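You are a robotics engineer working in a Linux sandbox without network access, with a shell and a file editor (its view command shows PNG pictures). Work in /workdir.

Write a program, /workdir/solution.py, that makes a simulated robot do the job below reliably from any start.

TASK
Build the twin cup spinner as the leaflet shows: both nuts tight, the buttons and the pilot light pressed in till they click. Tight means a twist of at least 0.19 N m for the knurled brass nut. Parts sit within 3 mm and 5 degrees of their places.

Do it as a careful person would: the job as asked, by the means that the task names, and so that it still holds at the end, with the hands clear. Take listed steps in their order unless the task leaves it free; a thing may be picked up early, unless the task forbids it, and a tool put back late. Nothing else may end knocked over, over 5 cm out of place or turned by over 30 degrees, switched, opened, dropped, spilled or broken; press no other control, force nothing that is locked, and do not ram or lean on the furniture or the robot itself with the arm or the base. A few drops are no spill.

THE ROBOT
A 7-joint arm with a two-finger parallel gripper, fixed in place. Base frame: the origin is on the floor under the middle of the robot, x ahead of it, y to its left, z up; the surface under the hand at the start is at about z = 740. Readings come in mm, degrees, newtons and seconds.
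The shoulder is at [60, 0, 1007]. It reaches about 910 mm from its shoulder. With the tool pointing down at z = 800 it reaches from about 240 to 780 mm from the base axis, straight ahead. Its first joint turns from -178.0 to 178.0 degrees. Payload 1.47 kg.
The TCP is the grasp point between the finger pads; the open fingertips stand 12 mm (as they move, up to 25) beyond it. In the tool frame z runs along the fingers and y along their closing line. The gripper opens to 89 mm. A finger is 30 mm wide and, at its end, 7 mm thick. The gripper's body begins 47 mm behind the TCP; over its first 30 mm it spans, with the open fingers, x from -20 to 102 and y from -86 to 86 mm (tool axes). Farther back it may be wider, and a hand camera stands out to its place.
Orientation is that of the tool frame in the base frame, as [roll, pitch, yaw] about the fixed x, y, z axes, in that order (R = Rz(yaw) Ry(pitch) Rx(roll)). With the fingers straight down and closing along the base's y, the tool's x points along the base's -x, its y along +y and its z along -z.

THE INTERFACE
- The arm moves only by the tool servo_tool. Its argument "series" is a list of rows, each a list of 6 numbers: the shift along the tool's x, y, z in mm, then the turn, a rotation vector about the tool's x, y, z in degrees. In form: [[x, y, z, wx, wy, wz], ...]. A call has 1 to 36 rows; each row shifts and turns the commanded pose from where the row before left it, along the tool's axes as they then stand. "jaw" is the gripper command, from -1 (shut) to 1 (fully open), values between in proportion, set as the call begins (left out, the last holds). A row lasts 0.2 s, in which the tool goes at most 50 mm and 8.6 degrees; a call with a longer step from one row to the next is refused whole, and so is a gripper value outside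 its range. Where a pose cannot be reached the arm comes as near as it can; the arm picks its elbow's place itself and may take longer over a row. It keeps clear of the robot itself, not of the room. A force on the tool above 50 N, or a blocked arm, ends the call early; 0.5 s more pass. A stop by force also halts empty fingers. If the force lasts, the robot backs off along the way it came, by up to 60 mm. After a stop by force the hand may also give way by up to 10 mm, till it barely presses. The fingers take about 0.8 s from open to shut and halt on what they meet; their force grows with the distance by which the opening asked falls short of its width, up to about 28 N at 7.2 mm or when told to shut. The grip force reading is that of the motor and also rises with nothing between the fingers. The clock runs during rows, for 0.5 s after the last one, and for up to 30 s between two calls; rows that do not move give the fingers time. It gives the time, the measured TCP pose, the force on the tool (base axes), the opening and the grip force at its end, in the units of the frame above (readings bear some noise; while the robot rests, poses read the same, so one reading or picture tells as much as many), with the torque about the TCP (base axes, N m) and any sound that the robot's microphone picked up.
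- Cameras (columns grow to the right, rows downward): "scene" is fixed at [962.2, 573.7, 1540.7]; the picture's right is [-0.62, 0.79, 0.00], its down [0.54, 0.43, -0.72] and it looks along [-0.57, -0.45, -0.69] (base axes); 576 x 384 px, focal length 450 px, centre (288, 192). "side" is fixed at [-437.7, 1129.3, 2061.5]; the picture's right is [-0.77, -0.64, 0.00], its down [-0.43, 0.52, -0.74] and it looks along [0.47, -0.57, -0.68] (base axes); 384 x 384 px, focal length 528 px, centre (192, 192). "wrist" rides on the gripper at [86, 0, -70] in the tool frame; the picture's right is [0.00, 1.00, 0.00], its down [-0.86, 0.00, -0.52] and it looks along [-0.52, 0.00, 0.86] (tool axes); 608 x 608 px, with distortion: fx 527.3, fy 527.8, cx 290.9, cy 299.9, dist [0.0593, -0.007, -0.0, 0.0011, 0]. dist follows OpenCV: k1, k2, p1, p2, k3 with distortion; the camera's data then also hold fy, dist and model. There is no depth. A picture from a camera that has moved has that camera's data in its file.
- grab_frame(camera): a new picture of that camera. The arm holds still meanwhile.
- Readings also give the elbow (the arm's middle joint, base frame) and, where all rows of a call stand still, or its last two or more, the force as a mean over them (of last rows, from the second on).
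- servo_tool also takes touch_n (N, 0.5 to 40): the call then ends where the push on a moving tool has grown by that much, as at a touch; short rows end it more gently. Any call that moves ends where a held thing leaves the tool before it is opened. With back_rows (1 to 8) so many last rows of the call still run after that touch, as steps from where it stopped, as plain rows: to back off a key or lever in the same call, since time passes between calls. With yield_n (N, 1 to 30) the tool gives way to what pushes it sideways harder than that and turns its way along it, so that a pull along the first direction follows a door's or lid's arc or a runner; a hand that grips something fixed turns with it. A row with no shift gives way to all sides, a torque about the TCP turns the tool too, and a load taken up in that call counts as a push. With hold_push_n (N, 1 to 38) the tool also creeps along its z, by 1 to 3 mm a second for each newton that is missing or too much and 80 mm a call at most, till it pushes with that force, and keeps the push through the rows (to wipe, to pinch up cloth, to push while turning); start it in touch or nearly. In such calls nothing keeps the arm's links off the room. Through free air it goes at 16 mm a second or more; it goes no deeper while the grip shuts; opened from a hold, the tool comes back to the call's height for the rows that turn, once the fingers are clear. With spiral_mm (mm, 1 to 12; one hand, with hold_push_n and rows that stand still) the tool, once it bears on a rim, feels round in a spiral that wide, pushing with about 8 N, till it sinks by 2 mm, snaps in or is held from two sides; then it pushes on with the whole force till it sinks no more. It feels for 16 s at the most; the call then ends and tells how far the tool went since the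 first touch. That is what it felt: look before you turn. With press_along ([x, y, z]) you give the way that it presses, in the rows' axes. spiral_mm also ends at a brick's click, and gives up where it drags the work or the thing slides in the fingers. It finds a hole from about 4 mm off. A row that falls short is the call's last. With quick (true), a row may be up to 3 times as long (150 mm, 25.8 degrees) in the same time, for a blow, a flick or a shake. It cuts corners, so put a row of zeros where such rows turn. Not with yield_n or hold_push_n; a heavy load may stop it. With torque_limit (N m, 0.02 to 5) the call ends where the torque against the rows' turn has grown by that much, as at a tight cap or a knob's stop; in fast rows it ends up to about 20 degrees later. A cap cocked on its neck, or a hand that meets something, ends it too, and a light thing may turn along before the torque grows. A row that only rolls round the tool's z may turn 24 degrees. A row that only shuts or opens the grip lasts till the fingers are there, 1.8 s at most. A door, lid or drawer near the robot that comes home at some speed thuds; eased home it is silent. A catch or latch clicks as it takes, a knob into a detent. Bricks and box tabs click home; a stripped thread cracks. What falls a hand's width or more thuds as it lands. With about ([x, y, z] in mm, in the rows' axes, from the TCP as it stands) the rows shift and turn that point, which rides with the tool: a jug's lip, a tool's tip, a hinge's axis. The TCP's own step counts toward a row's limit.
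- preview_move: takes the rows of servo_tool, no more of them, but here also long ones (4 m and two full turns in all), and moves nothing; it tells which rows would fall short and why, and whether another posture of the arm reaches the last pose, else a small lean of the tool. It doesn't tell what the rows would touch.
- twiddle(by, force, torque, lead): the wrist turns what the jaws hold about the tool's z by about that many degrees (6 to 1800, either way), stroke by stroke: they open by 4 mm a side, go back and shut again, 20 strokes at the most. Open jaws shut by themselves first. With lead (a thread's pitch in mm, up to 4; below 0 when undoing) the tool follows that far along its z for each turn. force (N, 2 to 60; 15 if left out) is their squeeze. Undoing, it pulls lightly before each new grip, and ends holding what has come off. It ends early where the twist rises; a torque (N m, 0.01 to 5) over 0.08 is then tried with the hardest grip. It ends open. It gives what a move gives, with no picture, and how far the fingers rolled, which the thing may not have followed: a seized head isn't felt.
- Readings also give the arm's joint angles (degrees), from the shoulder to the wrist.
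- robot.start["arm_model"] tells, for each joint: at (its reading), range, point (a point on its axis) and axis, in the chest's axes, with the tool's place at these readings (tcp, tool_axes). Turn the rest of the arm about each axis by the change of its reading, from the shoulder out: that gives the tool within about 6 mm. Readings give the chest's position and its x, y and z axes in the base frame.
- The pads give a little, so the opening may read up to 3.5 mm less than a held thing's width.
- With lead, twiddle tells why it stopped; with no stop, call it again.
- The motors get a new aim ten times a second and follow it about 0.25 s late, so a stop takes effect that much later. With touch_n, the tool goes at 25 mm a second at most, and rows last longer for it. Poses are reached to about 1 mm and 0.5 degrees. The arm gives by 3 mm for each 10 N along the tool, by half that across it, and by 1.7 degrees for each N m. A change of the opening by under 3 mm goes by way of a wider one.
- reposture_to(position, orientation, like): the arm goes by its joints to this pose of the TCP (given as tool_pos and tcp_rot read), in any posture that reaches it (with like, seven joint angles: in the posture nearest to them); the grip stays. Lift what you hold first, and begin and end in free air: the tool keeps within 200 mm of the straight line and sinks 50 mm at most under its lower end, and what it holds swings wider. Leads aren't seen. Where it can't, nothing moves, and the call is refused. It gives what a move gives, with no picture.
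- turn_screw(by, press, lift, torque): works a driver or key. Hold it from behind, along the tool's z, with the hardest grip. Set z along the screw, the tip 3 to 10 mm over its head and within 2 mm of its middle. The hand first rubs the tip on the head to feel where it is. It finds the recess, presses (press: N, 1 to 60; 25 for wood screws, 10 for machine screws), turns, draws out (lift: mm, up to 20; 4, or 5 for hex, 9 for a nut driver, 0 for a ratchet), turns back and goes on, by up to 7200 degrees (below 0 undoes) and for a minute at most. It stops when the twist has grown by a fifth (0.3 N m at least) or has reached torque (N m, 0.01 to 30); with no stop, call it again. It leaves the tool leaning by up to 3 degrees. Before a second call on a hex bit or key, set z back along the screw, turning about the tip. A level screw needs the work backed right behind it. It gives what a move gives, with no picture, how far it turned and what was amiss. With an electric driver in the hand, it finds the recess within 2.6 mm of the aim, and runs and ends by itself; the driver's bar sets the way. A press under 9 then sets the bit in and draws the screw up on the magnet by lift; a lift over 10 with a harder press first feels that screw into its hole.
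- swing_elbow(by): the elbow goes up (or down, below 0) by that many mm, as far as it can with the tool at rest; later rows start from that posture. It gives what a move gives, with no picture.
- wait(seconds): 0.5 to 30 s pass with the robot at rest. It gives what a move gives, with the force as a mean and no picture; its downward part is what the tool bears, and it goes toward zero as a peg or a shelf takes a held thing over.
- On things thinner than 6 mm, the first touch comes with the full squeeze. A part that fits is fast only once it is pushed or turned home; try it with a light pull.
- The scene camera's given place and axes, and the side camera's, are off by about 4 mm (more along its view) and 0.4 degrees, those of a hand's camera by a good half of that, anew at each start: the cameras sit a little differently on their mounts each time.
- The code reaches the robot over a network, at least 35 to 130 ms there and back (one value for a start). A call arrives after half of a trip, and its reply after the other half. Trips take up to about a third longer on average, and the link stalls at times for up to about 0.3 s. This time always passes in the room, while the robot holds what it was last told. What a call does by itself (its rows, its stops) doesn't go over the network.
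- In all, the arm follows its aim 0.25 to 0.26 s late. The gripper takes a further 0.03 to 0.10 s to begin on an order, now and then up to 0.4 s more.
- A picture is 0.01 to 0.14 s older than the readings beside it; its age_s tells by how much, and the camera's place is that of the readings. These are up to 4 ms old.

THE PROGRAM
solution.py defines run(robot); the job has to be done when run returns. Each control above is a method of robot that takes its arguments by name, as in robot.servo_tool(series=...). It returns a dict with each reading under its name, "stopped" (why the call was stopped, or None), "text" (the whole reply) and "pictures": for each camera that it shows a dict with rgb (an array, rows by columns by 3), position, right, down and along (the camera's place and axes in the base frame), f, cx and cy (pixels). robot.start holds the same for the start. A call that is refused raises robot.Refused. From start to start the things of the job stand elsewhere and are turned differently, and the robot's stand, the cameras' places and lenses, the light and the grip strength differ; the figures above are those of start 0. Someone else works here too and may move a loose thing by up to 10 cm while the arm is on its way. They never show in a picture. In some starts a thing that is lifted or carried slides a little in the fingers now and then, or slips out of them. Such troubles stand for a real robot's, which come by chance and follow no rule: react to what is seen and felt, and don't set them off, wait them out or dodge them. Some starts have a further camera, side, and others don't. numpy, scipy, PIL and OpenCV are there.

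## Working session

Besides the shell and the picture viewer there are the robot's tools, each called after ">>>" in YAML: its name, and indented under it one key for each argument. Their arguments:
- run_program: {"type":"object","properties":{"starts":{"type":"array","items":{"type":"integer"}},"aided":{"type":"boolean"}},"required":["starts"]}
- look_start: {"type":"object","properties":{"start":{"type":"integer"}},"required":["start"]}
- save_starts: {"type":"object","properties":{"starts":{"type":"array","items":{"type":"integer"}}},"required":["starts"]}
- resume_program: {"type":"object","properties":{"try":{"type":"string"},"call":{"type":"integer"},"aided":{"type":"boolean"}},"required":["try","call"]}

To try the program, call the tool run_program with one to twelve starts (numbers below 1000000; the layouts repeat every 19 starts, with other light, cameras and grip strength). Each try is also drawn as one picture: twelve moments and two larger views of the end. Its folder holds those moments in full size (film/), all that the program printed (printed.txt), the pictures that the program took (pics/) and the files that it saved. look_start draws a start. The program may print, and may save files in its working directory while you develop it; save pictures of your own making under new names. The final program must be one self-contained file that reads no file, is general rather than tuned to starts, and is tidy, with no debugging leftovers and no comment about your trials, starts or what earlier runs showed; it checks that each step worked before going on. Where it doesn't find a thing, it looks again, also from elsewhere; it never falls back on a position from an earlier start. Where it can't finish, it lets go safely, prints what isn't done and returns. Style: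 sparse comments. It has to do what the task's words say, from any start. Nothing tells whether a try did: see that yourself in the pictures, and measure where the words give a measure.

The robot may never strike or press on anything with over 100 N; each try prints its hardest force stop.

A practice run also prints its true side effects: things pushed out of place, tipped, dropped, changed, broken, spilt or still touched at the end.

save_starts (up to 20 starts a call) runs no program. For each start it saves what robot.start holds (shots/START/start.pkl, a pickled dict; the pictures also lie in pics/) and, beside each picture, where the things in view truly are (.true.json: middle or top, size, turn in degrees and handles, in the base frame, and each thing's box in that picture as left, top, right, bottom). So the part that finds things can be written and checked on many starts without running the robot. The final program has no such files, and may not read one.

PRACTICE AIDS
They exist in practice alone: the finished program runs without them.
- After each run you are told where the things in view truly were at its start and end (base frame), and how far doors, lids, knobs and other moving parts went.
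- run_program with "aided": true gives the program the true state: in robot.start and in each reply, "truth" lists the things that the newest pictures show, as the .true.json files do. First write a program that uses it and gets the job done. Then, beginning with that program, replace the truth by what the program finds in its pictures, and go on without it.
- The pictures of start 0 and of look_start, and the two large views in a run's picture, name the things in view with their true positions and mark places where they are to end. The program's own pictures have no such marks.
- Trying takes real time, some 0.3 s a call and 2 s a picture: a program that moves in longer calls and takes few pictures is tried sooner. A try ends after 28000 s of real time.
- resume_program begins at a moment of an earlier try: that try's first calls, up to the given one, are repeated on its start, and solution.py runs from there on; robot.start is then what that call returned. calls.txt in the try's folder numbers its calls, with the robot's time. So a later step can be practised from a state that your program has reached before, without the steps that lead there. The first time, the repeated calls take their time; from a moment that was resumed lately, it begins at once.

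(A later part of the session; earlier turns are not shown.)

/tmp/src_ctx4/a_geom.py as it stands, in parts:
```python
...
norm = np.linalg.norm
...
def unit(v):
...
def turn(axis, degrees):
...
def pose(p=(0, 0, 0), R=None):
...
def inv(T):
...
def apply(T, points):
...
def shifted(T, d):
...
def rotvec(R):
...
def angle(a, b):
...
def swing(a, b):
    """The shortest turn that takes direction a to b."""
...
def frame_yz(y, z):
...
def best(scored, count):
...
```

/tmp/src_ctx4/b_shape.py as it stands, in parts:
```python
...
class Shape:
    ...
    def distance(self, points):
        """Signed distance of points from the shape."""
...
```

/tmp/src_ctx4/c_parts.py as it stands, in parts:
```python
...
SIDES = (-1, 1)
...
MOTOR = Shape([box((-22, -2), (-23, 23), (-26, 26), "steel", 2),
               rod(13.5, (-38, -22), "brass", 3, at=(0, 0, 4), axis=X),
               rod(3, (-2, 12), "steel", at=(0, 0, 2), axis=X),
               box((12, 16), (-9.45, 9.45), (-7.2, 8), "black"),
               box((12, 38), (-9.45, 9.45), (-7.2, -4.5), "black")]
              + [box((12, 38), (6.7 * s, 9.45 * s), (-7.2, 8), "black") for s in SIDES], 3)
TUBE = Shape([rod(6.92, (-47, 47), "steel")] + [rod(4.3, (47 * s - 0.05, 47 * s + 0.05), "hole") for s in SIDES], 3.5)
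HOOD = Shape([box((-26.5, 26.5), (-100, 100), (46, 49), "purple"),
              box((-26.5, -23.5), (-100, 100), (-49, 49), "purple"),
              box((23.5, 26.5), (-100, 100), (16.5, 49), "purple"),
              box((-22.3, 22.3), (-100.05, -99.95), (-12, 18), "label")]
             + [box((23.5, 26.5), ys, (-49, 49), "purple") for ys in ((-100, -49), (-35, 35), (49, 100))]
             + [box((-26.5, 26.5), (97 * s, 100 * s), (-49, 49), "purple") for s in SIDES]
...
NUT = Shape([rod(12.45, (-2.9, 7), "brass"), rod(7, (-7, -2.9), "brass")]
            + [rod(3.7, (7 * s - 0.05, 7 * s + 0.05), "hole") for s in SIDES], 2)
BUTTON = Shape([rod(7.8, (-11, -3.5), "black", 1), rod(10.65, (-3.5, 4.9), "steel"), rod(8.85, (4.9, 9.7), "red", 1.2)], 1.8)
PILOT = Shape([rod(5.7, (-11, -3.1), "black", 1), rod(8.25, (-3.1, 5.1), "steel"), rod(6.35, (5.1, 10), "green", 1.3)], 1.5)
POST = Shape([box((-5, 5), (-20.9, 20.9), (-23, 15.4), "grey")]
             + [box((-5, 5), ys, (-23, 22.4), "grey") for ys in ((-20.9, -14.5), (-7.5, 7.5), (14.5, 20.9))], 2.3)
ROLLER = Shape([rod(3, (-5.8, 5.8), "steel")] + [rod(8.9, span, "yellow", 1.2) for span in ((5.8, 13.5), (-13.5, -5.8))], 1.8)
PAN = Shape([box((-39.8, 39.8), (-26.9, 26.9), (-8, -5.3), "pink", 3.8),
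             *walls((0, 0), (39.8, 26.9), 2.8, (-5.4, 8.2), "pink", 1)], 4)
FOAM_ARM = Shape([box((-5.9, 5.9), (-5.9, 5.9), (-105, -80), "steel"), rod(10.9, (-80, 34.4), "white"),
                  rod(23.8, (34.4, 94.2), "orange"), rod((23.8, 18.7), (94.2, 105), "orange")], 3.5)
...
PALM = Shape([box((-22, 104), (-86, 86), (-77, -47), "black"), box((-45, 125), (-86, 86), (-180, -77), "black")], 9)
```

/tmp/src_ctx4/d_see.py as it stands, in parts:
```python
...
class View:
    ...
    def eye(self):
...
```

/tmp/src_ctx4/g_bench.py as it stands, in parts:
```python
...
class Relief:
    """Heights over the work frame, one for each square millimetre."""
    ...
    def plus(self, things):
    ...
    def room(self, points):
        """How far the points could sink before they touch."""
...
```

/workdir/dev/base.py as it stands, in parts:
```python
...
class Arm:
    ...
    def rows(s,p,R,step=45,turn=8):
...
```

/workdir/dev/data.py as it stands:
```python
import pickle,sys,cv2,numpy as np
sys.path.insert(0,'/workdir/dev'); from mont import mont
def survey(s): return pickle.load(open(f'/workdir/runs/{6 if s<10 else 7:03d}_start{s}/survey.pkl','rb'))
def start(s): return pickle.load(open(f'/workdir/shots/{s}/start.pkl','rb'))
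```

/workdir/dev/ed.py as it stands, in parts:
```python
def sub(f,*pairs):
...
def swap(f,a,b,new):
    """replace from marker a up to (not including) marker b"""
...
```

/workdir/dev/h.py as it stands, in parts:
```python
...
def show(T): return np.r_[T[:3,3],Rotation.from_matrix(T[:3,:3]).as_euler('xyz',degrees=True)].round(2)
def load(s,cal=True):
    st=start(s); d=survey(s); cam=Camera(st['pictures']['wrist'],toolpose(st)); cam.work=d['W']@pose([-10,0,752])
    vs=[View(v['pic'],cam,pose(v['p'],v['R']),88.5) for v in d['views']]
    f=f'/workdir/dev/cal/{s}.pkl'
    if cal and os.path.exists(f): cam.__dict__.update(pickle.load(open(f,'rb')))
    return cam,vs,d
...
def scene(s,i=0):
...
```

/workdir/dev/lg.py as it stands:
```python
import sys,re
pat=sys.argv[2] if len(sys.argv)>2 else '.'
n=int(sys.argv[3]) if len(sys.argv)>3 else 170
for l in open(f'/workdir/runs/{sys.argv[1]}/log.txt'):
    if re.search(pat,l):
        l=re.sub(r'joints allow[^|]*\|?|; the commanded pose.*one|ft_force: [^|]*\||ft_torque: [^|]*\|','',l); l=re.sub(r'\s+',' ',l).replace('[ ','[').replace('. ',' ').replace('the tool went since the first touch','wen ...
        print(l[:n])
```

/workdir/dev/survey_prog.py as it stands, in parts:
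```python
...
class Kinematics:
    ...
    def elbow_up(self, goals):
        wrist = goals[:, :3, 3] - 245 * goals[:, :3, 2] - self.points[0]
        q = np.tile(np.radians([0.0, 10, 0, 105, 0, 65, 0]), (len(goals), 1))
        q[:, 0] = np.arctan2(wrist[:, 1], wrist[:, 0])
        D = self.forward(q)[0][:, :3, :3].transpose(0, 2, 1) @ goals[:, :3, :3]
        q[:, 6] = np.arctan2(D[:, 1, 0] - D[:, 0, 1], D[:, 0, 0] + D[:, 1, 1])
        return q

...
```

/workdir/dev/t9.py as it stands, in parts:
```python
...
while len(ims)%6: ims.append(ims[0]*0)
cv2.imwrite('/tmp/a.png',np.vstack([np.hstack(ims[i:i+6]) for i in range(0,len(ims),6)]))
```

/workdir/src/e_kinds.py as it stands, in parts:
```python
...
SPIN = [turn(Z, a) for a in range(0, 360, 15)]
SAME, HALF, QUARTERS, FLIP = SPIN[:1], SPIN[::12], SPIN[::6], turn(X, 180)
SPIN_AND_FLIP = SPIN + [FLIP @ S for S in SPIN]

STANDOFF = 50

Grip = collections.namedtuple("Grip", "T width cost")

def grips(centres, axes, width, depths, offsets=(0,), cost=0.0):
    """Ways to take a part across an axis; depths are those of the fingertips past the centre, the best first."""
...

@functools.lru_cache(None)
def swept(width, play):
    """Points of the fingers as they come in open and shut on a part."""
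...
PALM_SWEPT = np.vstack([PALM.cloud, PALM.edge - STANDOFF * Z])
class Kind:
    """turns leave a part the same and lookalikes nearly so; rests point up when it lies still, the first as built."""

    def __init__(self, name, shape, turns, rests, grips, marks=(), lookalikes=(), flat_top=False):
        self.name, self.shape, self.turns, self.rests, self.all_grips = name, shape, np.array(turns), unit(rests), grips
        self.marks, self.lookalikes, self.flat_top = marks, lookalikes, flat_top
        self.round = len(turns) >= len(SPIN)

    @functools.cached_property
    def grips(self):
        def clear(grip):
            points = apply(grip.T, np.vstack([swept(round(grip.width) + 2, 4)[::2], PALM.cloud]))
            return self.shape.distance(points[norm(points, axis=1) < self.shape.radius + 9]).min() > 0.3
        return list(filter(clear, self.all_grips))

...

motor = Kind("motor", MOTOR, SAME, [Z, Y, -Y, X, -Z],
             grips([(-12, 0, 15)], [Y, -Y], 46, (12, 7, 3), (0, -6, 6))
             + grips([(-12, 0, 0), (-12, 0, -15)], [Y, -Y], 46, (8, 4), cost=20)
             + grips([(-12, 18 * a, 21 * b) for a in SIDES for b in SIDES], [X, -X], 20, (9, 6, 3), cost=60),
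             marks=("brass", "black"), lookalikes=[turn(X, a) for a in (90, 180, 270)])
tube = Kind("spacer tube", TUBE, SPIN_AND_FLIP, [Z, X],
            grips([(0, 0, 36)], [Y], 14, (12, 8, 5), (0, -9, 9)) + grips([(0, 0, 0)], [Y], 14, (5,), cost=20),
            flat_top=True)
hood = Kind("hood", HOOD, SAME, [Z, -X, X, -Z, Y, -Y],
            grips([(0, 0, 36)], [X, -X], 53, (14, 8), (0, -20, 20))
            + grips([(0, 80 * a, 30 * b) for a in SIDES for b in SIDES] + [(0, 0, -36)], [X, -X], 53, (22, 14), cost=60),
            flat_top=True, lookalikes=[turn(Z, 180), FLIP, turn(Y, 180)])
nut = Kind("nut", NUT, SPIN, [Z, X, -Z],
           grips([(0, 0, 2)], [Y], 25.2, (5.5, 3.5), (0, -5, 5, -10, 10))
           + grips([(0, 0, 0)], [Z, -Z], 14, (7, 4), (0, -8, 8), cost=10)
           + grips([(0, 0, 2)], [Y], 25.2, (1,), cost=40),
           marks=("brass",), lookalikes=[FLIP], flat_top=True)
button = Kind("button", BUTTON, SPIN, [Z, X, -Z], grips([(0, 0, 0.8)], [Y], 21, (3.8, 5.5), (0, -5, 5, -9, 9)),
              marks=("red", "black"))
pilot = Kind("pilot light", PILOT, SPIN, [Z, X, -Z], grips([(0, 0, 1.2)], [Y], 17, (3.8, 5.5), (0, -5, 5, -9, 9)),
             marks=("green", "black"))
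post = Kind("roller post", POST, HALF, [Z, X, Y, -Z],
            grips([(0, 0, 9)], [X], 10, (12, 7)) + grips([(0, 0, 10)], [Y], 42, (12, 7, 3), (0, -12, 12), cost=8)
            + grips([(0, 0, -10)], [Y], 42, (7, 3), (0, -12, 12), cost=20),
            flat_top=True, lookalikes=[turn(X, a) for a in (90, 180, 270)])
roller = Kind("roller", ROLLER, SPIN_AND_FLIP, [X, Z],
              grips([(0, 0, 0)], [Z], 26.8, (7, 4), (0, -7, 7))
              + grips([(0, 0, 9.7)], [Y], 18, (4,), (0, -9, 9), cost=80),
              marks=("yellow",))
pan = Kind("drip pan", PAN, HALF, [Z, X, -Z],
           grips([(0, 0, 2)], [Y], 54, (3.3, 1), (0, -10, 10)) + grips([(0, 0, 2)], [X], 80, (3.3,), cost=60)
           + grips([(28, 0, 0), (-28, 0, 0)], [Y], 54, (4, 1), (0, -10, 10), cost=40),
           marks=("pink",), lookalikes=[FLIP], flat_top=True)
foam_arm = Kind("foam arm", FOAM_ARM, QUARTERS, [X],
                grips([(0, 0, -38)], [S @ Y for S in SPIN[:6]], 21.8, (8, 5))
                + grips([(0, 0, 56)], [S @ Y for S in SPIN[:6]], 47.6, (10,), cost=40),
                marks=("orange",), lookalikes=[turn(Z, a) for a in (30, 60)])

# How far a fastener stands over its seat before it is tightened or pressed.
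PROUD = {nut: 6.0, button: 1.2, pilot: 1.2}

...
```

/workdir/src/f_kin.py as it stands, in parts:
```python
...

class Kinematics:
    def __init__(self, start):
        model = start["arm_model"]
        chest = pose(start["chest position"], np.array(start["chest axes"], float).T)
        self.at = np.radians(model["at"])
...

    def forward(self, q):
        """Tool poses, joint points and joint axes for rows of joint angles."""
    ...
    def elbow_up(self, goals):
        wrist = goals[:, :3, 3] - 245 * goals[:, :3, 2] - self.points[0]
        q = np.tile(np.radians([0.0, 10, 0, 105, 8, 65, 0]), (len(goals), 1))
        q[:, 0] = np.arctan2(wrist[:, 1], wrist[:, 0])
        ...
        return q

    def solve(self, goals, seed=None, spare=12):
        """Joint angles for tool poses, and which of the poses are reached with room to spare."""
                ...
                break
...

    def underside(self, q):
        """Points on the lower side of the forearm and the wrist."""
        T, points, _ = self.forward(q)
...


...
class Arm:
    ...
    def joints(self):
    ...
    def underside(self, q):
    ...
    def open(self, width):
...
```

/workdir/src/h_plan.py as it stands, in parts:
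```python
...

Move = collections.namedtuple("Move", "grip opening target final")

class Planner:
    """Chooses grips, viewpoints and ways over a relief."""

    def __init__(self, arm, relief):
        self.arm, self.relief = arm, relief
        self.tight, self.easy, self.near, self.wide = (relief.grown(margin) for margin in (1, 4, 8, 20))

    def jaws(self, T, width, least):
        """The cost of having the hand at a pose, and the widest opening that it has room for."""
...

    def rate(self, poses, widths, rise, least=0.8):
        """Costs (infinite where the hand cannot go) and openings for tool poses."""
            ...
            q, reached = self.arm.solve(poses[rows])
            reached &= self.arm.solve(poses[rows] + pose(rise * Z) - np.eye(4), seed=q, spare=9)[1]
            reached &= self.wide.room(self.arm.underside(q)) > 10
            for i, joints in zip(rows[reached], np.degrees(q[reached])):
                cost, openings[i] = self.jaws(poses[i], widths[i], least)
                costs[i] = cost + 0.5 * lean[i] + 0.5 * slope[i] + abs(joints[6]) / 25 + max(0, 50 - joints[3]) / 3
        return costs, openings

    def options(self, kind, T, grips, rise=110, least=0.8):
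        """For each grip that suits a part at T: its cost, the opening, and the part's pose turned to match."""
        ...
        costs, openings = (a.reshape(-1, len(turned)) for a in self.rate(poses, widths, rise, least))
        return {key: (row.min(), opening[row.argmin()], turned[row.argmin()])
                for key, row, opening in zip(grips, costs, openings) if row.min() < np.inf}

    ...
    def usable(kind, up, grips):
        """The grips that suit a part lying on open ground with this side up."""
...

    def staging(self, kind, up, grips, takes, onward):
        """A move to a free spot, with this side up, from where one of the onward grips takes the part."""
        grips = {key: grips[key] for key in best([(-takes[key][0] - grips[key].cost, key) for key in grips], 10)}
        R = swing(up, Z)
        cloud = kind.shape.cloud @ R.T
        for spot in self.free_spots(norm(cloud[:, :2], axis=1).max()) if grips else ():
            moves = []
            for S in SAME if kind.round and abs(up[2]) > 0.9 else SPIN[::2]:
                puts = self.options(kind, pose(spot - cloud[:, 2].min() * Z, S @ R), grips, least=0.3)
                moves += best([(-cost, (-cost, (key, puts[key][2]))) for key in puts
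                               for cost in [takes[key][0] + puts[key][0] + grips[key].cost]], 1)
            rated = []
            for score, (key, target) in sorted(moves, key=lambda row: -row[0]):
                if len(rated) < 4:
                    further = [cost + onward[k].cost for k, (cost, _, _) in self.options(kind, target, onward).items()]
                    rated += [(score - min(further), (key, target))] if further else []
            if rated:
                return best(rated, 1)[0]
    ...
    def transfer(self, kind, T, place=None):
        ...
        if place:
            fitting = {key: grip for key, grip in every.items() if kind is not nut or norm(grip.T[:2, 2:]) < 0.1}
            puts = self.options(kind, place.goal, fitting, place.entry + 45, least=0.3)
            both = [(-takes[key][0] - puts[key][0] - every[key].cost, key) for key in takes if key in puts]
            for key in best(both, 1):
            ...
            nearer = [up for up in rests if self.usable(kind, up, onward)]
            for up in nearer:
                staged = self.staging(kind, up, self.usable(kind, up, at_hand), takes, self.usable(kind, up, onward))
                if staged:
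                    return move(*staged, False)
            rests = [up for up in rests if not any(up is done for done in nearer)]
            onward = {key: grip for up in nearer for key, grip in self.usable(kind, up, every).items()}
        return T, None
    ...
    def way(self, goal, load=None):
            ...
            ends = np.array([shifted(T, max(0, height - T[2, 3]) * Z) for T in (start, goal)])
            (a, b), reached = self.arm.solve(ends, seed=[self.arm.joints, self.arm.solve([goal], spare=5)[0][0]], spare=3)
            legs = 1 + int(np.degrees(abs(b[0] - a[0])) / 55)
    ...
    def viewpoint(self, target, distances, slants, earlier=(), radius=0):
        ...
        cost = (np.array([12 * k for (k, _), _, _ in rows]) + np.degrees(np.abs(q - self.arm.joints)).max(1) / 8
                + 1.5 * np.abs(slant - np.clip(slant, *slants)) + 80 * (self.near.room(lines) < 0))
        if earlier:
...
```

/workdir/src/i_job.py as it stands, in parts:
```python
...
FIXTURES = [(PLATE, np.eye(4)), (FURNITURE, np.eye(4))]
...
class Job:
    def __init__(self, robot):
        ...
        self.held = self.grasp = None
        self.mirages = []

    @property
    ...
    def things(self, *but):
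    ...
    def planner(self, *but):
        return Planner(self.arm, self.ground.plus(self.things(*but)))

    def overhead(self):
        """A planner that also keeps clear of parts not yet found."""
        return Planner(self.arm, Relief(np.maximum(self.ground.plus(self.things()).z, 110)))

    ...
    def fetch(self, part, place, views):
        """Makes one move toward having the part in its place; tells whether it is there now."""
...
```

```bash
cd /workdir && export OMP_NUM_THREADS=1 OPENBLAS_NUM_THREADS=1 && python3 - <<'E'
exec(open('dev/ed.py').read())
swap('f_kin.py',"    def solve(self, goals, seed=None, spare=12):","    def underside(self, q):\n        \"\"\"",'''    def solve(self, goals, seed=None, spare=4):
        """Joint angles for tool poses, and which of the poses are reached with some degrees to spare."""
        goals = np.array(goals, float).reshape(-1, 4, 4)
        q = self.elbow_up(goals) if seed is None else np.array(np.broadcast_to(seed, (len(goals), 7)))
        low, high = self.low + np.radians(spare), self.high - np.radians(spare)
        low[3], high[3] = np.radians(STRAIGHT_ELBOW + 2 * spare), self.high[3] - np.radians(spare / 4)
        ease = np.array([1, 1, 0.35, 1, 1, 1, 1])
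        for _ in range(22):
            T, points, axes = self.forward(q)
            miss = np.hstack([(goals[:, :3, 3] - T[:, :3, 3]) / 300,
                              rotvec(goals[:, :3, :3] @ T[:, :3, :3].transpose(0, 2, 1))])
            if np.abs(miss).max() < 5e-4:
                break
            J = np.concatenate([np.cross(axes, T[:, None, :3, 3] - points) / 300, axes], 2) * ease[:, None]
            step = (J @ np.linalg.solve(J.transpose(0, 2, 1) @ J + 1e-3 * np.eye(6), miss[..., None]))[..., 0] * ease
            step *= np.minimum(1, 0.5 / np.maximum(np.abs(step).max(1, keepdims=True), 1e-9))
            q = np.clip(q + step, low, high)
        return q, (np.abs(miss).max(1) < 4e-3) & (np.abs(q[:, 2]) < np.radians(60))

    def strain(self, q):
        """Grows as joints near their limits, the elbow straightens or the arm turns back toward the mast."""
        spare = np.degrees(np.minimum(q - self.low, self.high - q))
        shoulder, _, _, elbow, _, _, roll = np.degrees(q)
        return np.maximum(0, 14 - spare).sum() + max(0, 50 - elbow) / 2 + max(0, shoulder - 90) / 2 + abs(roll) / 25

''')
sub('f_kin.py',"[0.0, 10, 0, 105, 8, 65, 0]","[0.0, 10, 0, 105, 0, 65, 0]",
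"class Kinematics:","STRAIGHT_ELBOW = 23\n\n\nclass Kinematics:")
sub('h_plan.py',"seed=q, spare=9)","seed=q, spare=2)","zip(rows[reached], np.degrees(q[reached]))","zip(rows[reached], q[reached])",
"costs[i] = cost + 0.5 * lean[i] + 0.5 * slope[i] + abs(joints[6]) / 25 + max(0, 50 - joints[3]) / 3\n        return costs, openings",
"costs[i] = cost + 0.5 * lean[i] + 0.5 * slope[i] + self.arm.kinematics.strain(joints)\n        return costs + self.distrust(poses), openings",
"self.arm.solve([goal], spare=5)[0][0]], spare=3)","self.arm.solve([goal], spare=1)[0][0]], spare=0)",
'''    """Chooses grips, viewpoints and ways over a relief."""

    def __init__(self, arm, relief):
        self.arm, self.relief = arm, relief
''','''    """Chooses grips, viewpoints and ways over a relief; shunned are tool poses that have led to trouble."""

    def __init__(self, arm, relief, shunned):
        self.arm, self.relief, self.shunned = arm, relief, shunned
''',
'''    def rate(self''','''    def distrust(self, poses):
        return sum(50 * (norm((poses - T)[:, :3, 3], axis=1) < 30) * (norm((poses - T)[:, :3, :3], axis=(1, 2)) < 0.5)
                   for T in self.shunned)

    def rate(self''',
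"+ 80 * (self.near.room(lines) < 0))","+ 80 * (self.near.room(lines) < 0) + self.distrust(poses))",
'''    def staging(self, kind, up, grips, takes, onward):
        """A move to a free spot, with this side up, from where one of the onward grips takes the part."""''',
'''    def staging(self, kind, up, tilt, grips, takes, onward):
        """A move to a free spot, where the part settles from a tilt with this side up, ready for an onward grip."""''',
'''        R = swing(up, Z)
        cloud = kind.shape.cloud @ R.T
''','''        R = swing(up, Z) @ tilt.T
        cloud = kind.shape.cloud @ R.T
        sink = (cloud[:, 2].min() - (kind.shape.cloud @ up).min()) * Z
''',
"for S in SAME if kind.round and abs(up[2]) > 0.9 else SPIN[::2]:","for S in SAME if kind.round and abs(R[2, 2]) > 0.99 else SPIN[::2]:",
'''                moves += best([(-cost, (-cost, (key, puts[key][2]))) for key in puts
                               for cost in [takes[key][0] + puts[key][0] + grips[key].cost]], 1)
            rated = []
            for score, (key, target) in sorted(moves, key=lambda row: -row[0]):
                if len(rated) < 4:
                    further = [cost + onward[k].cost for k, (cost, _, _) in self.options(kind, target, onward).items()]
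                    rated += [(score - min(further), (key, target))] if further else []
''','''                scores = {key: -takes[key].cost - puts[key].cost - grips[key].cost for key in puts}
                moves += [(scores[key], key, puts[key].T, shifted(target @ pose(R=tilt), sink))
                          for key in sorted(scores, key=scores.get)[-1:]]
            rated = []
            for score, key, target, settled in sorted(moves, key=lambda row: -row[0]):
                if len(rated) < 4:
                    further = [option.cost + onward[k].cost for k, option in self.options(kind, settled, onward).items()]
                    rated += [(score - min(further), (key, target))] if further else []
''',
"                puts = self.options(kind, pose(spot - cloud[:, 2].min() * Z, S @ R), grips, least=0.3)\n",
"                target = pose(spot - cloud[:, 2].min() * Z, S @ R)\n                puts = self.options(kind, target, grips, least=0.3)\n",
"(-takes[key][0] - grips[key].cost, key) for key in grips], 10)","(-takes[key].cost - grips[key].cost, key) for key in grips], 12)",
'Move = collections','Option = collections.namedtuple("Option", "cost opening T")\nMove = collections',
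"{key: (row.min(), opening","{key: Option(row.min(), opening",
"(-takes[key][0] - puts[key][0] - every[key].cost, key)","(-takes[key].cost - puts[key].cost - every[key].cost, key)",
"if kind is not nut or norm(grip.T[:2, 2:]) < 0.1}","\n                       if grip.cost < MAKESHIFT and (kind is not nut or norm(grip.T[:2, 2:]) < 0.1)}",
'''            for up in nearer:
                staged = self.staging(kind, up, self.usable(kind, up, at_hand), takes, self.usable(kind, up, onward))
''','''            for tilt, up in itertools.product(kind.tilts, nearer):
                staged = self.staging(kind, up, tilt, self.usable(kind, tilt @ up, at_hand), takes, self.usable(kind, up, onward))
''',
"            onward = {key: grip for up in nearer for key, grip in self.usable(kind, up, every).items()}",
"            onward = {key: grip for tilt, up in itertools.product(kind.tilts, nearer)\n                      for key, grip in self.usable(kind, tilt @ up, every).items()}")
sub('h_plan.py',"every.items() \n","every.items()\n")
sub('e_kinds.py','''STANDOFF = 50
''','''STANDOFF = 50
MAKESHIFT = 120  # grips of this cost only serve to bring a part to a better spot
''','''    """turns leave a part the same and lookalikes nearly so; rests point up when it lies still, the first as built."""

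    def __init__(self, name, shape, turns, rests, grips, marks=(), lookalikes=(), flat_top=False):''',
'''    """turns leave a part the same and lookalikes nearly so; rests point up once it has settled from up to tilt degrees."""

    def __init__(self, name, shape, turns, rests, grips, marks=(), lookalikes=(), flat_top=False, tilt=0):''',
'''        self.round = len(turns)''','''        self.tilts = [turn(Y, a) for a in sorted(range(-tilt, tilt + 1, 15), key=abs)]
        self.round = len(turns)''',
'''            points = apply(grip.T, np.vstack([swept(round(grip.width) + 2, 4)[::2], PALM.cloud]))
            return self.shape.distance(points[norm(points, axis=1) < self.shape.radius + 9]).min() > 0.3
''','''            points = apply(grip.T, swept(round(grip.width) + 2, 16))
            return (PALM.distance(apply(inv(grip.T), self.shape.edge)).min() > 3
                    and self.shape.distance(points[norm(points, axis=1) < self.shape.radius + 9]).min() > 0.3)
''')
swap('e_kinds.py','motor = Kind(','# How far a fastener','''motor = Kind("motor", MOTOR, SAME, [Z, Y, -Y, X, -Z],
             grips([(-12, 0, 15)], [Y, -Y], 46, (12, 7, 3), (0, -6, 6))
             + grips([(-12, 0, 0), (-12, 0, -15)], [Y, -Y], 46, (8, 4), cost=20)
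             + grips([(-12, 18 * a, 21 * b) for a in SIDES for b in SIDES], [X, -X], 20, (9, 6, 3), cost=60)
             + grips([(-12, y, 0) for y in (-12, 0, 12)], [Z, -Z], 52, (8, 3), cost=60),
             marks=("brass", "black"), lookalikes=[turn(X, a) for a in (90, 180, 270)])
tube = Kind("spacer tube", TUBE, SPIN_AND_FLIP, [Z, X],
            grips([(0, 0, 36)], [Y], 14, (12, 8, 4.5), (0, -6, 6, -12, 12))
            + grips([(0, 0, z) for z in (0, 18, 36)], [Y], 14, (5, 1), cost=MAKESHIFT),
            flat_top=True)
hood = Kind("hood", HOOD, SAME, [Z, -Z, Y, -Y, -X, X],
            grips([(0, 0, 36)], [X, -X], 53, (14, 8), (0, -20, 20))
            + grips([(0, y, 36 * s) for y in (-45, 0, 45) for s in SIDES], [X, -X], 53, (14,), cost=40)
            + grips([(0, 80 * a, 30 * b) for a in SIDES for b in SIDES], [X, -X], 53, (22, 14), cost=MAKESHIFT)
            + grips([(0, 98.5 * s, -45) for s in SIDES], [Y, -Y], 3, (13,), cost=MAKESHIFT),
            flat_top=True, lookalikes=[turn(Z, 180), FLIP, turn(Y, 180)])
nut = Kind("nut", NUT, SPIN, [Z, X, -Z],
           grips([(0, 0, 2)], [Y], 25.2, (5.5, 3.5), (0, -5, 5, -10, 10))
           + grips([(0, 0, 0)], [Z, -Z], 14, (7, 4, 0), (0, -8, 8), cost=10)
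           + grips([(0, 0, 2)], [Y], 25.2, (3.5, 1), (0, -5, 5, -10, 10, -13, 13), cost=MAKESHIFT),
           marks=("brass",), lookalikes=[FLIP], flat_top=True, tilt=30)
button = Kind("button", BUTTON, SPIN, [Z, X, -Z], bezel_grips(0.8, 21), marks=("red", "black"), tilt=15)
pilot = Kind("pilot light", PILOT, SPIN, [Z, X, -Z], bezel_grips(1.2, 17), marks=("green", "black"), tilt=15)
post = Kind("roller post", POST, HALF, [Z, X, Y, -Z],
            grips([(0, 0, 9)], [X], 10, (12, 7)) + grips([(0, 0, 10)], [Y], 42, (12, 7, 3), (0, -12, 12), cost=8)
            + grips([(0, 0, -10)], [Y], 42, (7, 3), (0, -12, 12), cost=20)
            + grips([(0, 0, -9), (0, 10, 0)], [X, -X], 10, (12, 7), cost=20),
            flat_top=True, lookalikes=[turn(X, a) for a in (90, 180, 270)])
roller = Kind("roller", ROLLER, SPIN_AND_FLIP, [X, Z],
              grips([(0, 0, 0)], [Z], 26.8, (7, 4), (0, -7, 7)) + grips([(0, 0, 0)], [Z], 26.8, (0,), (0, -12, 12), cost=40)
              + grips([(0, 0, 9.7)], [Y], 18, (4, 2), (0, -9, 9), cost=MAKESHIFT),
              marks=("yellow",), tilt=30)
pan = Kind("drip pan", PAN, HALF, [Z, -Z, X],
           grips([(0, 0, 2)], [Y], 54, (3.3, 1), (0, -10, 10)) + grips([(0, 0, 2)], [X], 80, (3.3,), (0, -12, 12), cost=60)
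           + grips([(28, 0, 0), (-28, 0, 0)], [Y], 54, (4, 1), (0, -10, 10), cost=40),
           marks=("pink",), lookalikes=[FLIP], flat_top=True, tilt=60)
foam_arm = Kind("foam arm", FOAM_ARM, QUARTERS, [X],
                grips([(0, 0, -38)], [S @ Y for S in SPIN[:6]], 21.8, (8, 5))
                + grips([(0, 0, 56)], [S @ Y for S in SPIN[:6]], 47.6, (10,), cost=40)
                + grips([(0, 0, 0)], [S @ Y for S in SPIN[:6]], 21.8, (8, 4), cost=40),
                marks=("orange",), lookalikes=[turn(Z, a) for a in (30, 60)])

''')
sub('e_kinds.py','''@functools.lru_cache(None)
def swept''','''def bezel_grips(height, width):
    return (grips([(0, 0, height)], [Y], width, (3.8, 5.5), (0, -5, 5, -9, 9))
            + grips([(0, 0, height)], [Y], width, (2, 0.5), (0, -5, 5, -9, 9, -12, 12), cost=MAKESHIFT)
            + grips([(0, 0, -0.6)], [Z, -Z], 21, (5, 2, -1), (0, -9, 9), cost=MAKESHIFT))


@functools.lru_cache(None)
def swept''')
sub('i_job.py',"self.ground.plus(self.things(*but)))","self.ground.plus(self.things(*but)), self.shunned)",".z, 110)))",".z, 110)), self.shunned)","        self.mirages = []\n","        self.mirages, self.shunned, self.bound_for = [], [], []\n")
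E
cat > dev/t5.py <<'E'
exec(open('/workdir/dev/h.py').read())
def LOG(*a,**k): pass
def SHOW(T): return 0
def snap(job,part):
    k,T=part.kind,part.T
    if k in(pan,post,hood,nut) and T[2,2]<-.5: T=T@pose(R=FLIP)
    up=max((k.rests@k.turns).reshape(-1,3),key=lambda up:T[2,:3]@up)
    if angle(T[:3,:3]@up,Z)<(10 if k.shape.radius<40 else 3):
        T=pose(T[:3,3],swing(T[:3,:3]@up,Z)@T[:3,:3]); r=Relief().plus(FIXTURES).room(apply(T,k.shape.cloud))
        if abs(r)<4: T=shifted(T,-r*Z)
    part.T=T
def settle(job,part,T):
    k=part.kind; ups=(k.rests@k.turns).reshape(-1,3)
    if k is pan and T[2,2]**2>.1: ups=[Z,-Z]
    up=max(ups,key=lambda up:T[2,:3]@up)
    T=pose(T[:3,3],swing(T[:3,:3]@up,Z)@T[:3,:3]); part.T=shifted(T,-Relief().plus(FIXTURES).room(apply(T,k.shape.cloud))*Z)
def mock(job):
    job.notes=[]
    def take(part,m,views):
        job.cur=part; job.notes.append('%s(%s w%d+%d c%d lean %d>%d up %d)'%(part.kind.name.split()[-1],'F' if m.final else '%d,%d'%tuple(m.target[:2,3]),m.grip.width,m.opening-m.grip.width,m.grip.cost,angle((part.T@m.grip.T)[:3,2],-Z)+.5,angle((m.target@m.grip.T)[:3,2],-Z)+.5,angle(m.target[:3,2],Z)+.5))
        job.odd|=(not m.final) or m.grip.cost>50 or m.opening-m.grip.width<7
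    job.take=take; job.inspect=lambda p:[]; job.insert=lambda t,p:None; job.set_down=lambda T:settle(job,job.cur,T)
    def push(part,stroke): job.notes.append('SHOVE'); job.odd=True; settle(job,part,shifted(part.T,30*unit((stroke[1]-stroke[0])[:3,3])))
    job.push=push
def solve(job,part,place):
    job.notes.clear(); job.odd=False; T=part.T; t=time.time(); ok=False
    for n in range(6):
        try:
            if job.fetch(part,place,[]): ok=True; break
        except Trouble as e: job.notes.append(str(e)); break
    return ok,'%s %s %s tilt %d: %s %ds'%('  ' if ok else '**',part.kind.name,T[:3,3].round().astype(int),angle(T[:3,2],Z),' '.join(job.notes),time.time()-t)
if __name__=='__main__':
  for s in map(int,sys.argv[1:]):
    job=scene(s)[0]; mock(job); print(s)
    for p in job.parts:
        if p.T is not None: snap(job,p)
    for place,part in zip(job.places,job.parts):
        if part.T is None: print('missing',part.kind.name)
        else:
            ok,txt=solve(job,part,place)
            if job.odd or not ok: print(txt,flush=True)
        part.T=place.T; place.part=part
E
(python3 dev/t5.py 0 1 2 3 4 5 6 7 8 9 > /tmp/o1 2>&1 & python3 dev/t5.py 10 11 12 13 14 15 16 17 18 > /tmp/o2 2>&1; wait); cat /tmp/o1 /tmp/o2
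```

```text
0
1
   motor [126 360  30] tilt 144: motor(-145,515 w46+18 c5 lean 21>15 up 180) motor(-150,510 w46+18 c10 lean 30>60 up 90) motor(F w46+18 c5 lean 30>60 up 0) 1s
   nut [-210   10   -2] tilt 32: nut(-20,290 w25+18 c10 lean 14>45 up 0) nut(F w25+18 c0 lean 0>0 up 0) 2s
   nut [-214  332    0] tilt 89: nut(-20,295 w25+18 c10 lean 60>15 up 15) nut(F w25+18 c0 lean 0>0 up 0) 5s
   drip pan [-199 -176   27] tilt 54: pan(F w80+8 c72 lean 8>60 up 0) 0s
2
   motor [ 39 462  19] tilt 90: motor(-150,510 w52+18 c60 lean 27>30 up 90) motor(F w46+18 c5 lean 30>60 up 0) 0s
   nut [-210   93   -3] tilt 36: nut(-135,-225 w25+18 c15 lean 11>30 up 0) nut(F w25+18 c0 lean 0>0 up 0) 2s
3
   nut [130 430  -3] tilt 32: nut(-145,-340 w25+18 c10 lean 28>60 up 0) nut(F w25+18 c0 lean 0>0 up 0) 2s
   nut [152 314   0] tilt 89: nut(-140,-330 w25+10 c15 lean 15>15 up 90) nut(-140,-330 w25+18 c130 lean 21>60 up 15) nut(F w25+18 c0 lean 0>0 up 0) 6s
4
5
   motor [-151  450   15] tilt 0: motor(F w20+18 c70 lean 0>0 up 0) 0s
   pilot light [-163  149   11] tilt 0: light(-140,365 w17+6 c0 lean 15>15 up 0) light(F w17+18 c0 lean 0>0 up 0) 7s
6
   motor [185 282  14] tilt 0: hood(-135,-250 w53+18 c0 lean 30>60 up 90) motor(F w46+18 c16 lean 60>60 up 0) 1s
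   motor [-146  459   11] tilt 90: motor(-150,510 w52+18 c60 lean 45>45 up 90) motor(F w46+18 c10 lean 45>45 up 0) 0s
** hood [-135 -250  100] tilt 89: hood(-135,-250 w53+18 c0 lean 45>45 up 90) hood(-135,-250 w53+18 c0 lean 45>45 up 90) hood(-135,-250 w53+18 c0 lean 45>45 up 90) hood(-135,-250 w53+18 c0 lean 45>45 up 90) hood(-135,-250 w53+18 c0 lean 45>45 up 90) hood(-135,-250 w53+18 c0 lean 45>45 up 90) 2s
   nut [-210  145   -3] tilt 32: nut(-140,-260 w25+18 c10 lean 3>30 up 0) nut(F w25+18 c0 lean 0>0 up 0) 2s
   nut [ 18 446  -5] tilt 0: nut(-140,-260 w25+18 c5 lean 15>15 up 0) nut(F w25+18 c0 lean 0>0 up 0) 2s
   button [-31 463  -1] tilt 0: button(-140,-260 w21+18 c0 lean 15>15 up 0) button(F w21+18 c0 lean 0>0 up 0) 4s
7
   nut [-209   96    0] tilt 58: nut(-135,-265 w25+10 c10 lean 17>60 up 0) nut(F w25+18 c0 lean 0>0 up 0) 2s
   button [-140  135   11] tilt 0: button(-135,-270 w21+6 c9 lean 15>15 up 0) button(F w21+18 c0 lean 0>0 up 0) 5s
8
   motor [ 43 352  26] tilt 0: motor(F w20+18 c70 lean 0>0 up 0) 0s
   motor [-82 460  14] tilt 0: motor(F w20+18 c70 lean 0>0 up 0) 0s
   pilot light [-224   -9   -4] tilt 90: light(-170,-525 w17+18 c0 lean 0>0 up 90) light(-175,-520 w17+18 c9 lean 60>15 up 15) light(F w17+18 c0 lean 0>0 up 0) 7s
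   button [ 14 485  -1] tilt 61: button(-175,-520 w21+18 c9 lean 13>60 up 0) button(F w21+18 c0 lean 0>0 up 0) 4s
   drip pan [  -2 -451   -2] tilt 8: pan(-150,-505 w80+8 c60 lean 9>0 up 0) pan(F w54+18 c0 lean 0>0 up 0) 0s
9
   motor [117 302  26] tilt 0: motor(F w20+10 c65 lean 15>15 up 0) 0s
   motor [-140  478    8] tilt 0: motor(F w20+18 c70 lean 0>0 up 0) 0s
   pilot light [-131  128   11] tilt 0: light(-145,300 w17+18 c5 lean 15>15 up 0) light(F w17+18 c0 lean 0>0 up 0) 4s
   button [ 95 406  11] tilt 0: button(-145,300 w21+18 c0 lean 30>30 up 0) button(F w21+18 c0 lean 0>0 up 0) 4s
10
   motor [  9 422  26] tilt 0: motor(-145,515 w46+18 c10 lean 15>15 up 0) motor(F w46+18 c16 lean 15>15 up 0) 2s
** motor [188 299  14] tilt 0: there is no way to take the motor 1s
   nut [ 93 430  -1] tilt 50: nut(-145,300 w25+18 c135 lean 26>60 up 0) nut(F w25+18 c0 lean 0>0 up 0) 2s
11
   motor [ 71 407  26] tilt 0: motor(-135,-220 w46+18 c0 lean 30>30 up 0) motor(F w46+18 c16 lean 30>30 up 0) 0s
   motor [-106  452   14] tilt 180: motor(-135,-220 w20+18 c60 lean 60>30 up 90) motor(-135,-220 w20+18 c60 lean 60>30 up 0) motor(F w46+18 c16 lean 30>30 up 0) 1s
** nut [-195  454   -5] tilt 0: there is no way to take the nut 3s
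   nut [148 297  25] tilt 0: nut(-140,-195 w25+18 c10 lean 45>45 up 0) nut(F w25+18 c0 lean 0>0 up 0) 2s
   roller [152 297   8] tilt 23: roller(-140,-195 w18+18 c134 lean 40>30 up 75) roller(F w26+17 c7 lean 0>0 up 90) 9s
12
   motor [-132  358   26] tilt 0: motor(F w20+18 c70 lean 0>0 up 0) 0s
   nut [164 315  19] tilt 0: nut(-145,325 w25+18 c15 lean 30>30 up 0) nut(F w25+18 c0 lean 0>0 up 0) 2s
   roller [167 317   5] tilt 27: roller(-140,305 w18+18 c125 lean 23>60 up 75) roller(F w26+17 c7 lean 0>0 up 90) 9s
13
   motor [-78 258  26] tilt 0: motor(F w20+18 c70 lean 0>0 up 0) 0s
   motor [-40 454  14] tilt 0: motor(F w20+18 c70 lean 0>0 up 0) 0s
** hood [173 340  46] tilt 5: hood(-135,-255 w53+18 c120 lean 55>30 up 90) hood(-135,-255 w53+18 c0 lean 45>45 up 90) hood(-135,-255 w53+18 c0 lean 45>45 up 90) hood(-135,-255 w53+18 c0 lean 45>45 up 90) hood(-135,-255 w53+18 c0 lean 45>45 up 90) hood(-135,-255 w53+18 c0 lean 45>45 up 90) 2s
14
   motor [-49 484  14] tilt 0: motor(-145,515 w46+18 c0 lean 15>15 up 0) motor(F w20+18 c70 lean 0>0 up 0) 0s
   motor [ 94 422  26] tilt 0: motor(-145,515 w46+18 c6 lean 30>30 up 0) motor(F w20+18 c70 lean 0>0 up 0) 0s
** nut [-137   55    7] tilt 0: there is no way to take the nut 6s
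   button [ 21 406  11] tilt 0: button(-145,300 w21+18 c0 lean 15>15 up 0) button(F w21+18 c0 lean 0>0 up 0) 5s
15
   motor [171 341  19] tilt 131: motor(-145,510 w20+18 c60 lean 34>15 up 180) motor(-155,-315 w46+18 c16 lean 60>30 up 90) motor(F w46+18 c5 lean 30>60 up 0) 1s
   nut [ 94 431  -3] tilt 30: nut(-140,305 w25+10 c10 lean 18>45 up 0) nut(F w25+18 c0 lean 0>0 up 0) 2s
   button [ 96 358  11] tilt 0: button(-140,310 w21+18 c0 lean 15>15 up 0) button(F w21+18 c0 lean 0>0 up 0) 5s
16
   motor [174 349  14] tilt 0: motor(F w20+18 c70 lean 0>0 up 0) 0s
** hood [-116  507   15] tilt 90: there is no way to take the hood 0s
   nut [-221  140    0] tilt 90: nut(-20,290 w25+10 c15 lean 61>15 up 15) nut(F w25+18 c0 lean 0>0 up 0) 4s
17
   motor [161 328  20] tilt 18: motor(-135,-250 w20+18 c60 lean 27>45 up 0) motor(F w46+18 c16 lean 30>30 up 0) 0s
   motor [ 54 431  26] tilt 0: motor(F w20+18 c60 lean 30>30 up 0) 0s
   nut [-215  342    0] tilt 89: nut(-140,-260 w25+18 c15 lean 15>60 up 15) nut(F w25+18 c0 lean 0>0 up 0) 4s
   button [-185  468   -2] tilt 180: button(-140,-260 w21+18 c9 lean 60>15 up 105) button(-140,-260 w21+18 c130 lean 60>30 up 0) button(F w21+18 c0 lean 0>0 up 0) 9s
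18
   nut [-216  155   -5] tilt 0: nut(-20,290 w25+18 c5 lean 0>0 up 0) nut(F w25+18 c0 lean 0>0 up 0) 2s
   button [-138  149   11] tilt 0: button(-145,-340 w21+18 c5 lean 15>15 up 0) button(F w21+18 c0 lean 0>0 up 0) 5s
   roller [-148   56   18] tilt 26: roller(-20,290 w18+18 c120 lean 52>15 up 90) roller(F w26+17 c7 lean 0>0 up 90) 7s
   drip pan [-182 -428    4] tilt 8: pan(F w54+18 c55 lean 15>15 up 0) 0s
```

```bash
cd /workdir && export OMP_NUM_THREADS=1 OPENBLAS_NUM_THREADS=1 && python3 - <<'E'
exec(open('/workdir/dev/h.py').read())
for s in range(19):
    job=scene(s)[0]; a=job.arm; sh=apply(inv(a.camera.work),a.kinematics.points[0])
    out=[]
    for z in (133,150,170,200):
        q,r=a.solve([pose((84,124,z),FLIP)],spare=0); out.append(int(np.degrees(q[0,3])) if r[0] else None)
    print(s,sh.round(),round(norm(sh[:2]-(84,124))),out, 'motor' ,[round(norm(sh[:2]-p.T[:2,3])) for p in job.parts[:2]])
K=a.kinematics
for z in (760,800,885,900,950):
    xs=np.arange(740,800); q,r=K.solve([pose((x,0,z),FLIP) for x in xs],spare=0); print(z,xs[r].max()-60)
E
python3 dev/lg.py 011_start0 'twiddle|nut' 250 | head -14
```

```text
0 [-430.  -50.  255.] 543 [106, 105, 104, 101] motor [499, 587]
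1 [-431.   50.  255.] 520 [112, 111, 109, 106] motor [504, 637]
2 [-497.   57.  255.] 585 [95, 94, 92, 89] motor [671, 672]
3 [-498.  -43.  255.] 606 [89, 87, 85, 82] motor [636, 607]
4 [-498.  -92.  255.] 621 [84, 82, 80, 77] motor [714, 795]
5 [-430.    1.  255.] 529 [110, 109, 107, 104] motor [649, 529]
6 [-548.  -42.  255.] 653 [72, 70, 68, 63] motor [801, 643]
7 [-498.    7.  255.] 594 [92, 91, 89, 86] motor [737, 658]
8 [-430. -100.  255.] 561 [102, 100, 99, 96] motor [654, 660]
9 [-548.  -93.  255.] 668 [65, 63, 60, 55] motor [774, 702]
10 [-599.    7.  255.] 693 [51, 48, 44, 33] motor [736, 840]
11 [-598.  -93.  255.] 716 [None, None, None, None] motor [835, 734]
12 [-598.   57.  255.] 685 [56, 54, 50, 43] motor [555, 648]
13 [-549.  -43.  255.] 654 [71, 69, 67, 63] motor [559, 711]
14 [-648.    7.  255.] 741 [None, None, None, None] motor [766, 850]
15 [-547.    8.  255.] 642 [76, 75, 72, 68] motor [698, 792]
16 [-431.    0.  255.] 529 [110, 109, 107, 104] motor [698, 539]
17 [-548.  -43.  255.] 654 [71, 70, 67, 63] motor [801, 766]
18 [-430.   50.  255.] 519 [112, 111, 109, 107] motor [597, 550]
760 725
800 724
885 714
900 711
950 697
[65|184s] spot nut [((0.72), [157.0, 256.0, -5.0]), ((0.54), [-148.0, 260.0, 7.0])] 
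[221|509s] ==== place 5 nut robot time 368.90 [26.3, -7.3, -1.7, 140.7, -11.4, 33.3, 33.5] 
[229|519s] inspect nut [156.6 256 -4.5 -0 -0 -116.1] 0.70 15.07 [51, 52] 
[250|554s] ==== place 5 nut robot time 411.30 [52.3, 12.6, 0.7, 125.7, -0.4, 41.6, -6.8] 
[257|561s] inspect nut [-148.3 259.8 7.1 -0 -0 -80.7] 0.72 15.17 [56, 57] 
[280|603s] nut [-0.17 -0.29 0.1 ] 5.76 
[281|684s] twiddle [-0.17 -0.09 -2.4 ] mean force: [0.16, -0.29, -0.27] | width: 37.6 | fingers rolled: 1060.0 | strokes: 7 
[282|766s] twiddle [-0.17 0.11 -4.5 ] mean force: [-0.18, 0.06, -0.09] | width: 37.6 | fingers rolled: 900.0 | strokes: 6 
[283|831s] !! twiddle mean force: [0.01, 0.25, 0.12] | width: 37.6 | fingers rolled: 229.0 | strokes: 5 | stopped: the twist at the wrist rose to the torque asked for 
[283|831s] twiddle [0.53 0.51 -5.4 ] mean force: [0.01, 0.25, 0.12] | width: 37.6 | fingers rolled: 229.0 | strokes: 5 | stopped: the twist at the wrist rose to the torque asked for 
[285|834s] ==== place 6 nut robot time 627.60 [10.0, 15.8, 9.8, 102.2, -3.1, 62.6, -8.1] 
[293|844s] inspect nut [-139.7 335.1 7.2 -0 -0 -120.8] 0.76 99.00 [61, 62] 
[320|888s] nut [0.03 -0.02 -0.14] 5.92 
[321|977s] twiddle [-0.07 -0.62 -1.84] mean force: [0.16, -0.14, 0.03] | width: 38.1 | fingers rolled: 1060.0 | strokes: 7 
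```

```bash
cd /workdir && export OMP_NUM_THREADS=1 OPENBLAS_NUM_THREADS=1 && python3 - <<'E'
exec(open('/workdir/dev/h.py').read())
job,part,place=scene(16,4); print(part.T.round(2))
print([(show(g.T)) for g in hood.grips if g.width==3])
P=job.planner(part)
for g in hood.all_grips:
    T=part.T@g.T
    if g.width==3 and 55<angle(T[:3,2],-Z)<80 and g.T[2,2]>0:
        pts=apply(g.T,swept(5,16)); q,r=job.arm.solve([T])
        print(show(T),HOOD.distance(pts).min().round(1),PALM.distance(apply(inv(g.T),HOOD.edge)).min().round(1),np.degrees(q[0]).round(),r,P.near.room(apply(T,PALM_SWEPT)).round(),P.wide.room(job.arm.underside(q)).round(),P.jaws(T,3,.8))
E
```

```text
[[   0.      1.     -0.08 -116.  ]
 [   0.     -0.08   -1.    507.18]
 [  -1.     -0.     -0.     14.37]
 [   0.      0.      0.      1.  ]]
[array([  5.8 , -98.5 , -55.05,   0.  , -30.  ,   0.  ]), array([  3. , -98.5, -56.2,   0. , -15. ,   0. ]), array([  0. , -98.5, -56.6,   0. ,   0. ,   0. ]), array([ -3. , -98.5, -56.2,   0. ,  15. ,   0. ]), array([ -5.8 , -98.5 , -55.05,   0.  ,  30.  ,   0.  ]), array([ -5.8 , -98.5 , -55.05,   0.  , -30.  , 180.  ]), array([ -3. , -98.5, -56.2,   0. , -15. , 180. ]), array([ -0. , -98.5, -56.6,   0. ,   0. , 180. ]), array([  3. , -98.5, -56.2,   0. ,  15. , 180. ]), array([  5.8 , -98.5 , -55.05,   0.  ,  30.  , 180.  ]), array([  5.8 ,  98.5 , -55.05,   0.  , -30.  ,   0.  ]), array([  3. ,  98.5, -56.2,   0. , -15. ,   0. ]), array([  0. ,  98.5, -56.6,   0. ,   0. ,   0. ]), array([ -3. ,  98.5, -56.2,   0. ,  15. ,   0. ]), array([ -5.8 ,  98.5 , -55.05,   0.  ,  30.  ,   0.  ]), array([ -5.8 ,  98.5 , -55.05,   0.  , -30.  , 180.  ]), array([ -3. ,  98.5, -56.2,   0. , -15. , 180. ]), array([ -0. ,  98.5, -56.6,   0. ,   0. , 180. ]), array([  3. ,  98.5, -56.2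,   0. ,  15. , 180. ]), array([  5.8 ,  98.5 , -55.05,   0.  ,  30.  , 180.  ])]
[-209.98  570.64   17.66 -179.96   74.73   85.71] 1.0 47.9 [  24.  114.  -18.   31. -162.   90. -171.] [False] -71.0 [-313.] (inf, 0)
[-210.07  569.47   20.45 -179.98   59.73   85.69] 1.0 41.9 [  22.  114.  -20.   31. -165.   90. -171.] [False] -37.0 [-320.] (inf, 0)
[-210.07  569.47   20.45  179.98  -59.73  -94.31] 1.0 41.9 [  43.   85.  -22.   88. -166.  110.  -30.] [False] 32.0 [-226.] (0, 21)
[-209.98  570.64   17.66  179.96  -74.73  -94.29] 1.0 47.9 [  28.  100.  -21.   60. -168.  100.  -26.] [False] 7.0 [-311.] (0, 21)
[ -13.54  555.78   17.62 -179.96   74.73   85.71] 1.0 47.9 [   9.  114.  -18.   31. -150.   92. -171.] [False] -71.0 [-309.] (inf, 0)
[ -13.63  554.61   20.41 -179.98   59.73   85.69] 1.0 41.9 [   6.  114.  -20.   31. -154.   90. -171.] [False] -37.0 [-313.] (inf, 0)
[-13.63 554.61  20.41 179.98 -59.73 -94.31] 1.0 41.9 [  60.   47.  -25.  132. -165.   76.  -54.] [False] 32.0 [-98.] (0, 21)
[-13.54 555.78  17.62 179.96 -74.73 -94.29] 1.0 47.9 [  43.   64.  -23.  117. -164.   90.  -42.] [False] 6.0 [-195.] (0, 21)
```

```bash
cd /workdir && export OMP_NUM_THREADS=1 OPENBLAS_NUM_THREADS=1 && python3 - <<'E'
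exec(open('/workdir/dev/h.py').read())
ims=[]
for s,c in ((2,'scene'),(12,'side'),(14,'scene'),(8,'scene')):
    st=start(s); cam,vs,d=load(s); p=st['pictures'][c]
    g=np.mgrid[500:-330:-3,1000:-900:-3,-12:-11][...,0].transpose(1,2,0); P=apply(cam.work,g)-p['position']
    R=frame_yz(np.array(p['down']),p['along']); L=P@R; uv=L[...,:2]/L[...,2:]*p['f']+(p['cx'],p['cy'])
    im=cv2.remap(p['rgb'][:,:,::-1].copy(),uv.astype(np.float32),None,1)
    for y in range(-800,1000,100): cv2.putText(im,str(y//100),((1000-y)//3-5,270),0,.35,(0,255,255)); im[240:250,(1000-y)//3]=(0,255,255)
    ims.append(im)
cv2.imwrite('/tmp/a.png',np.vstack([np.hstack(ims[:2]),np.hstack(ims[2:])]))
E
```

```text
(no output)
```

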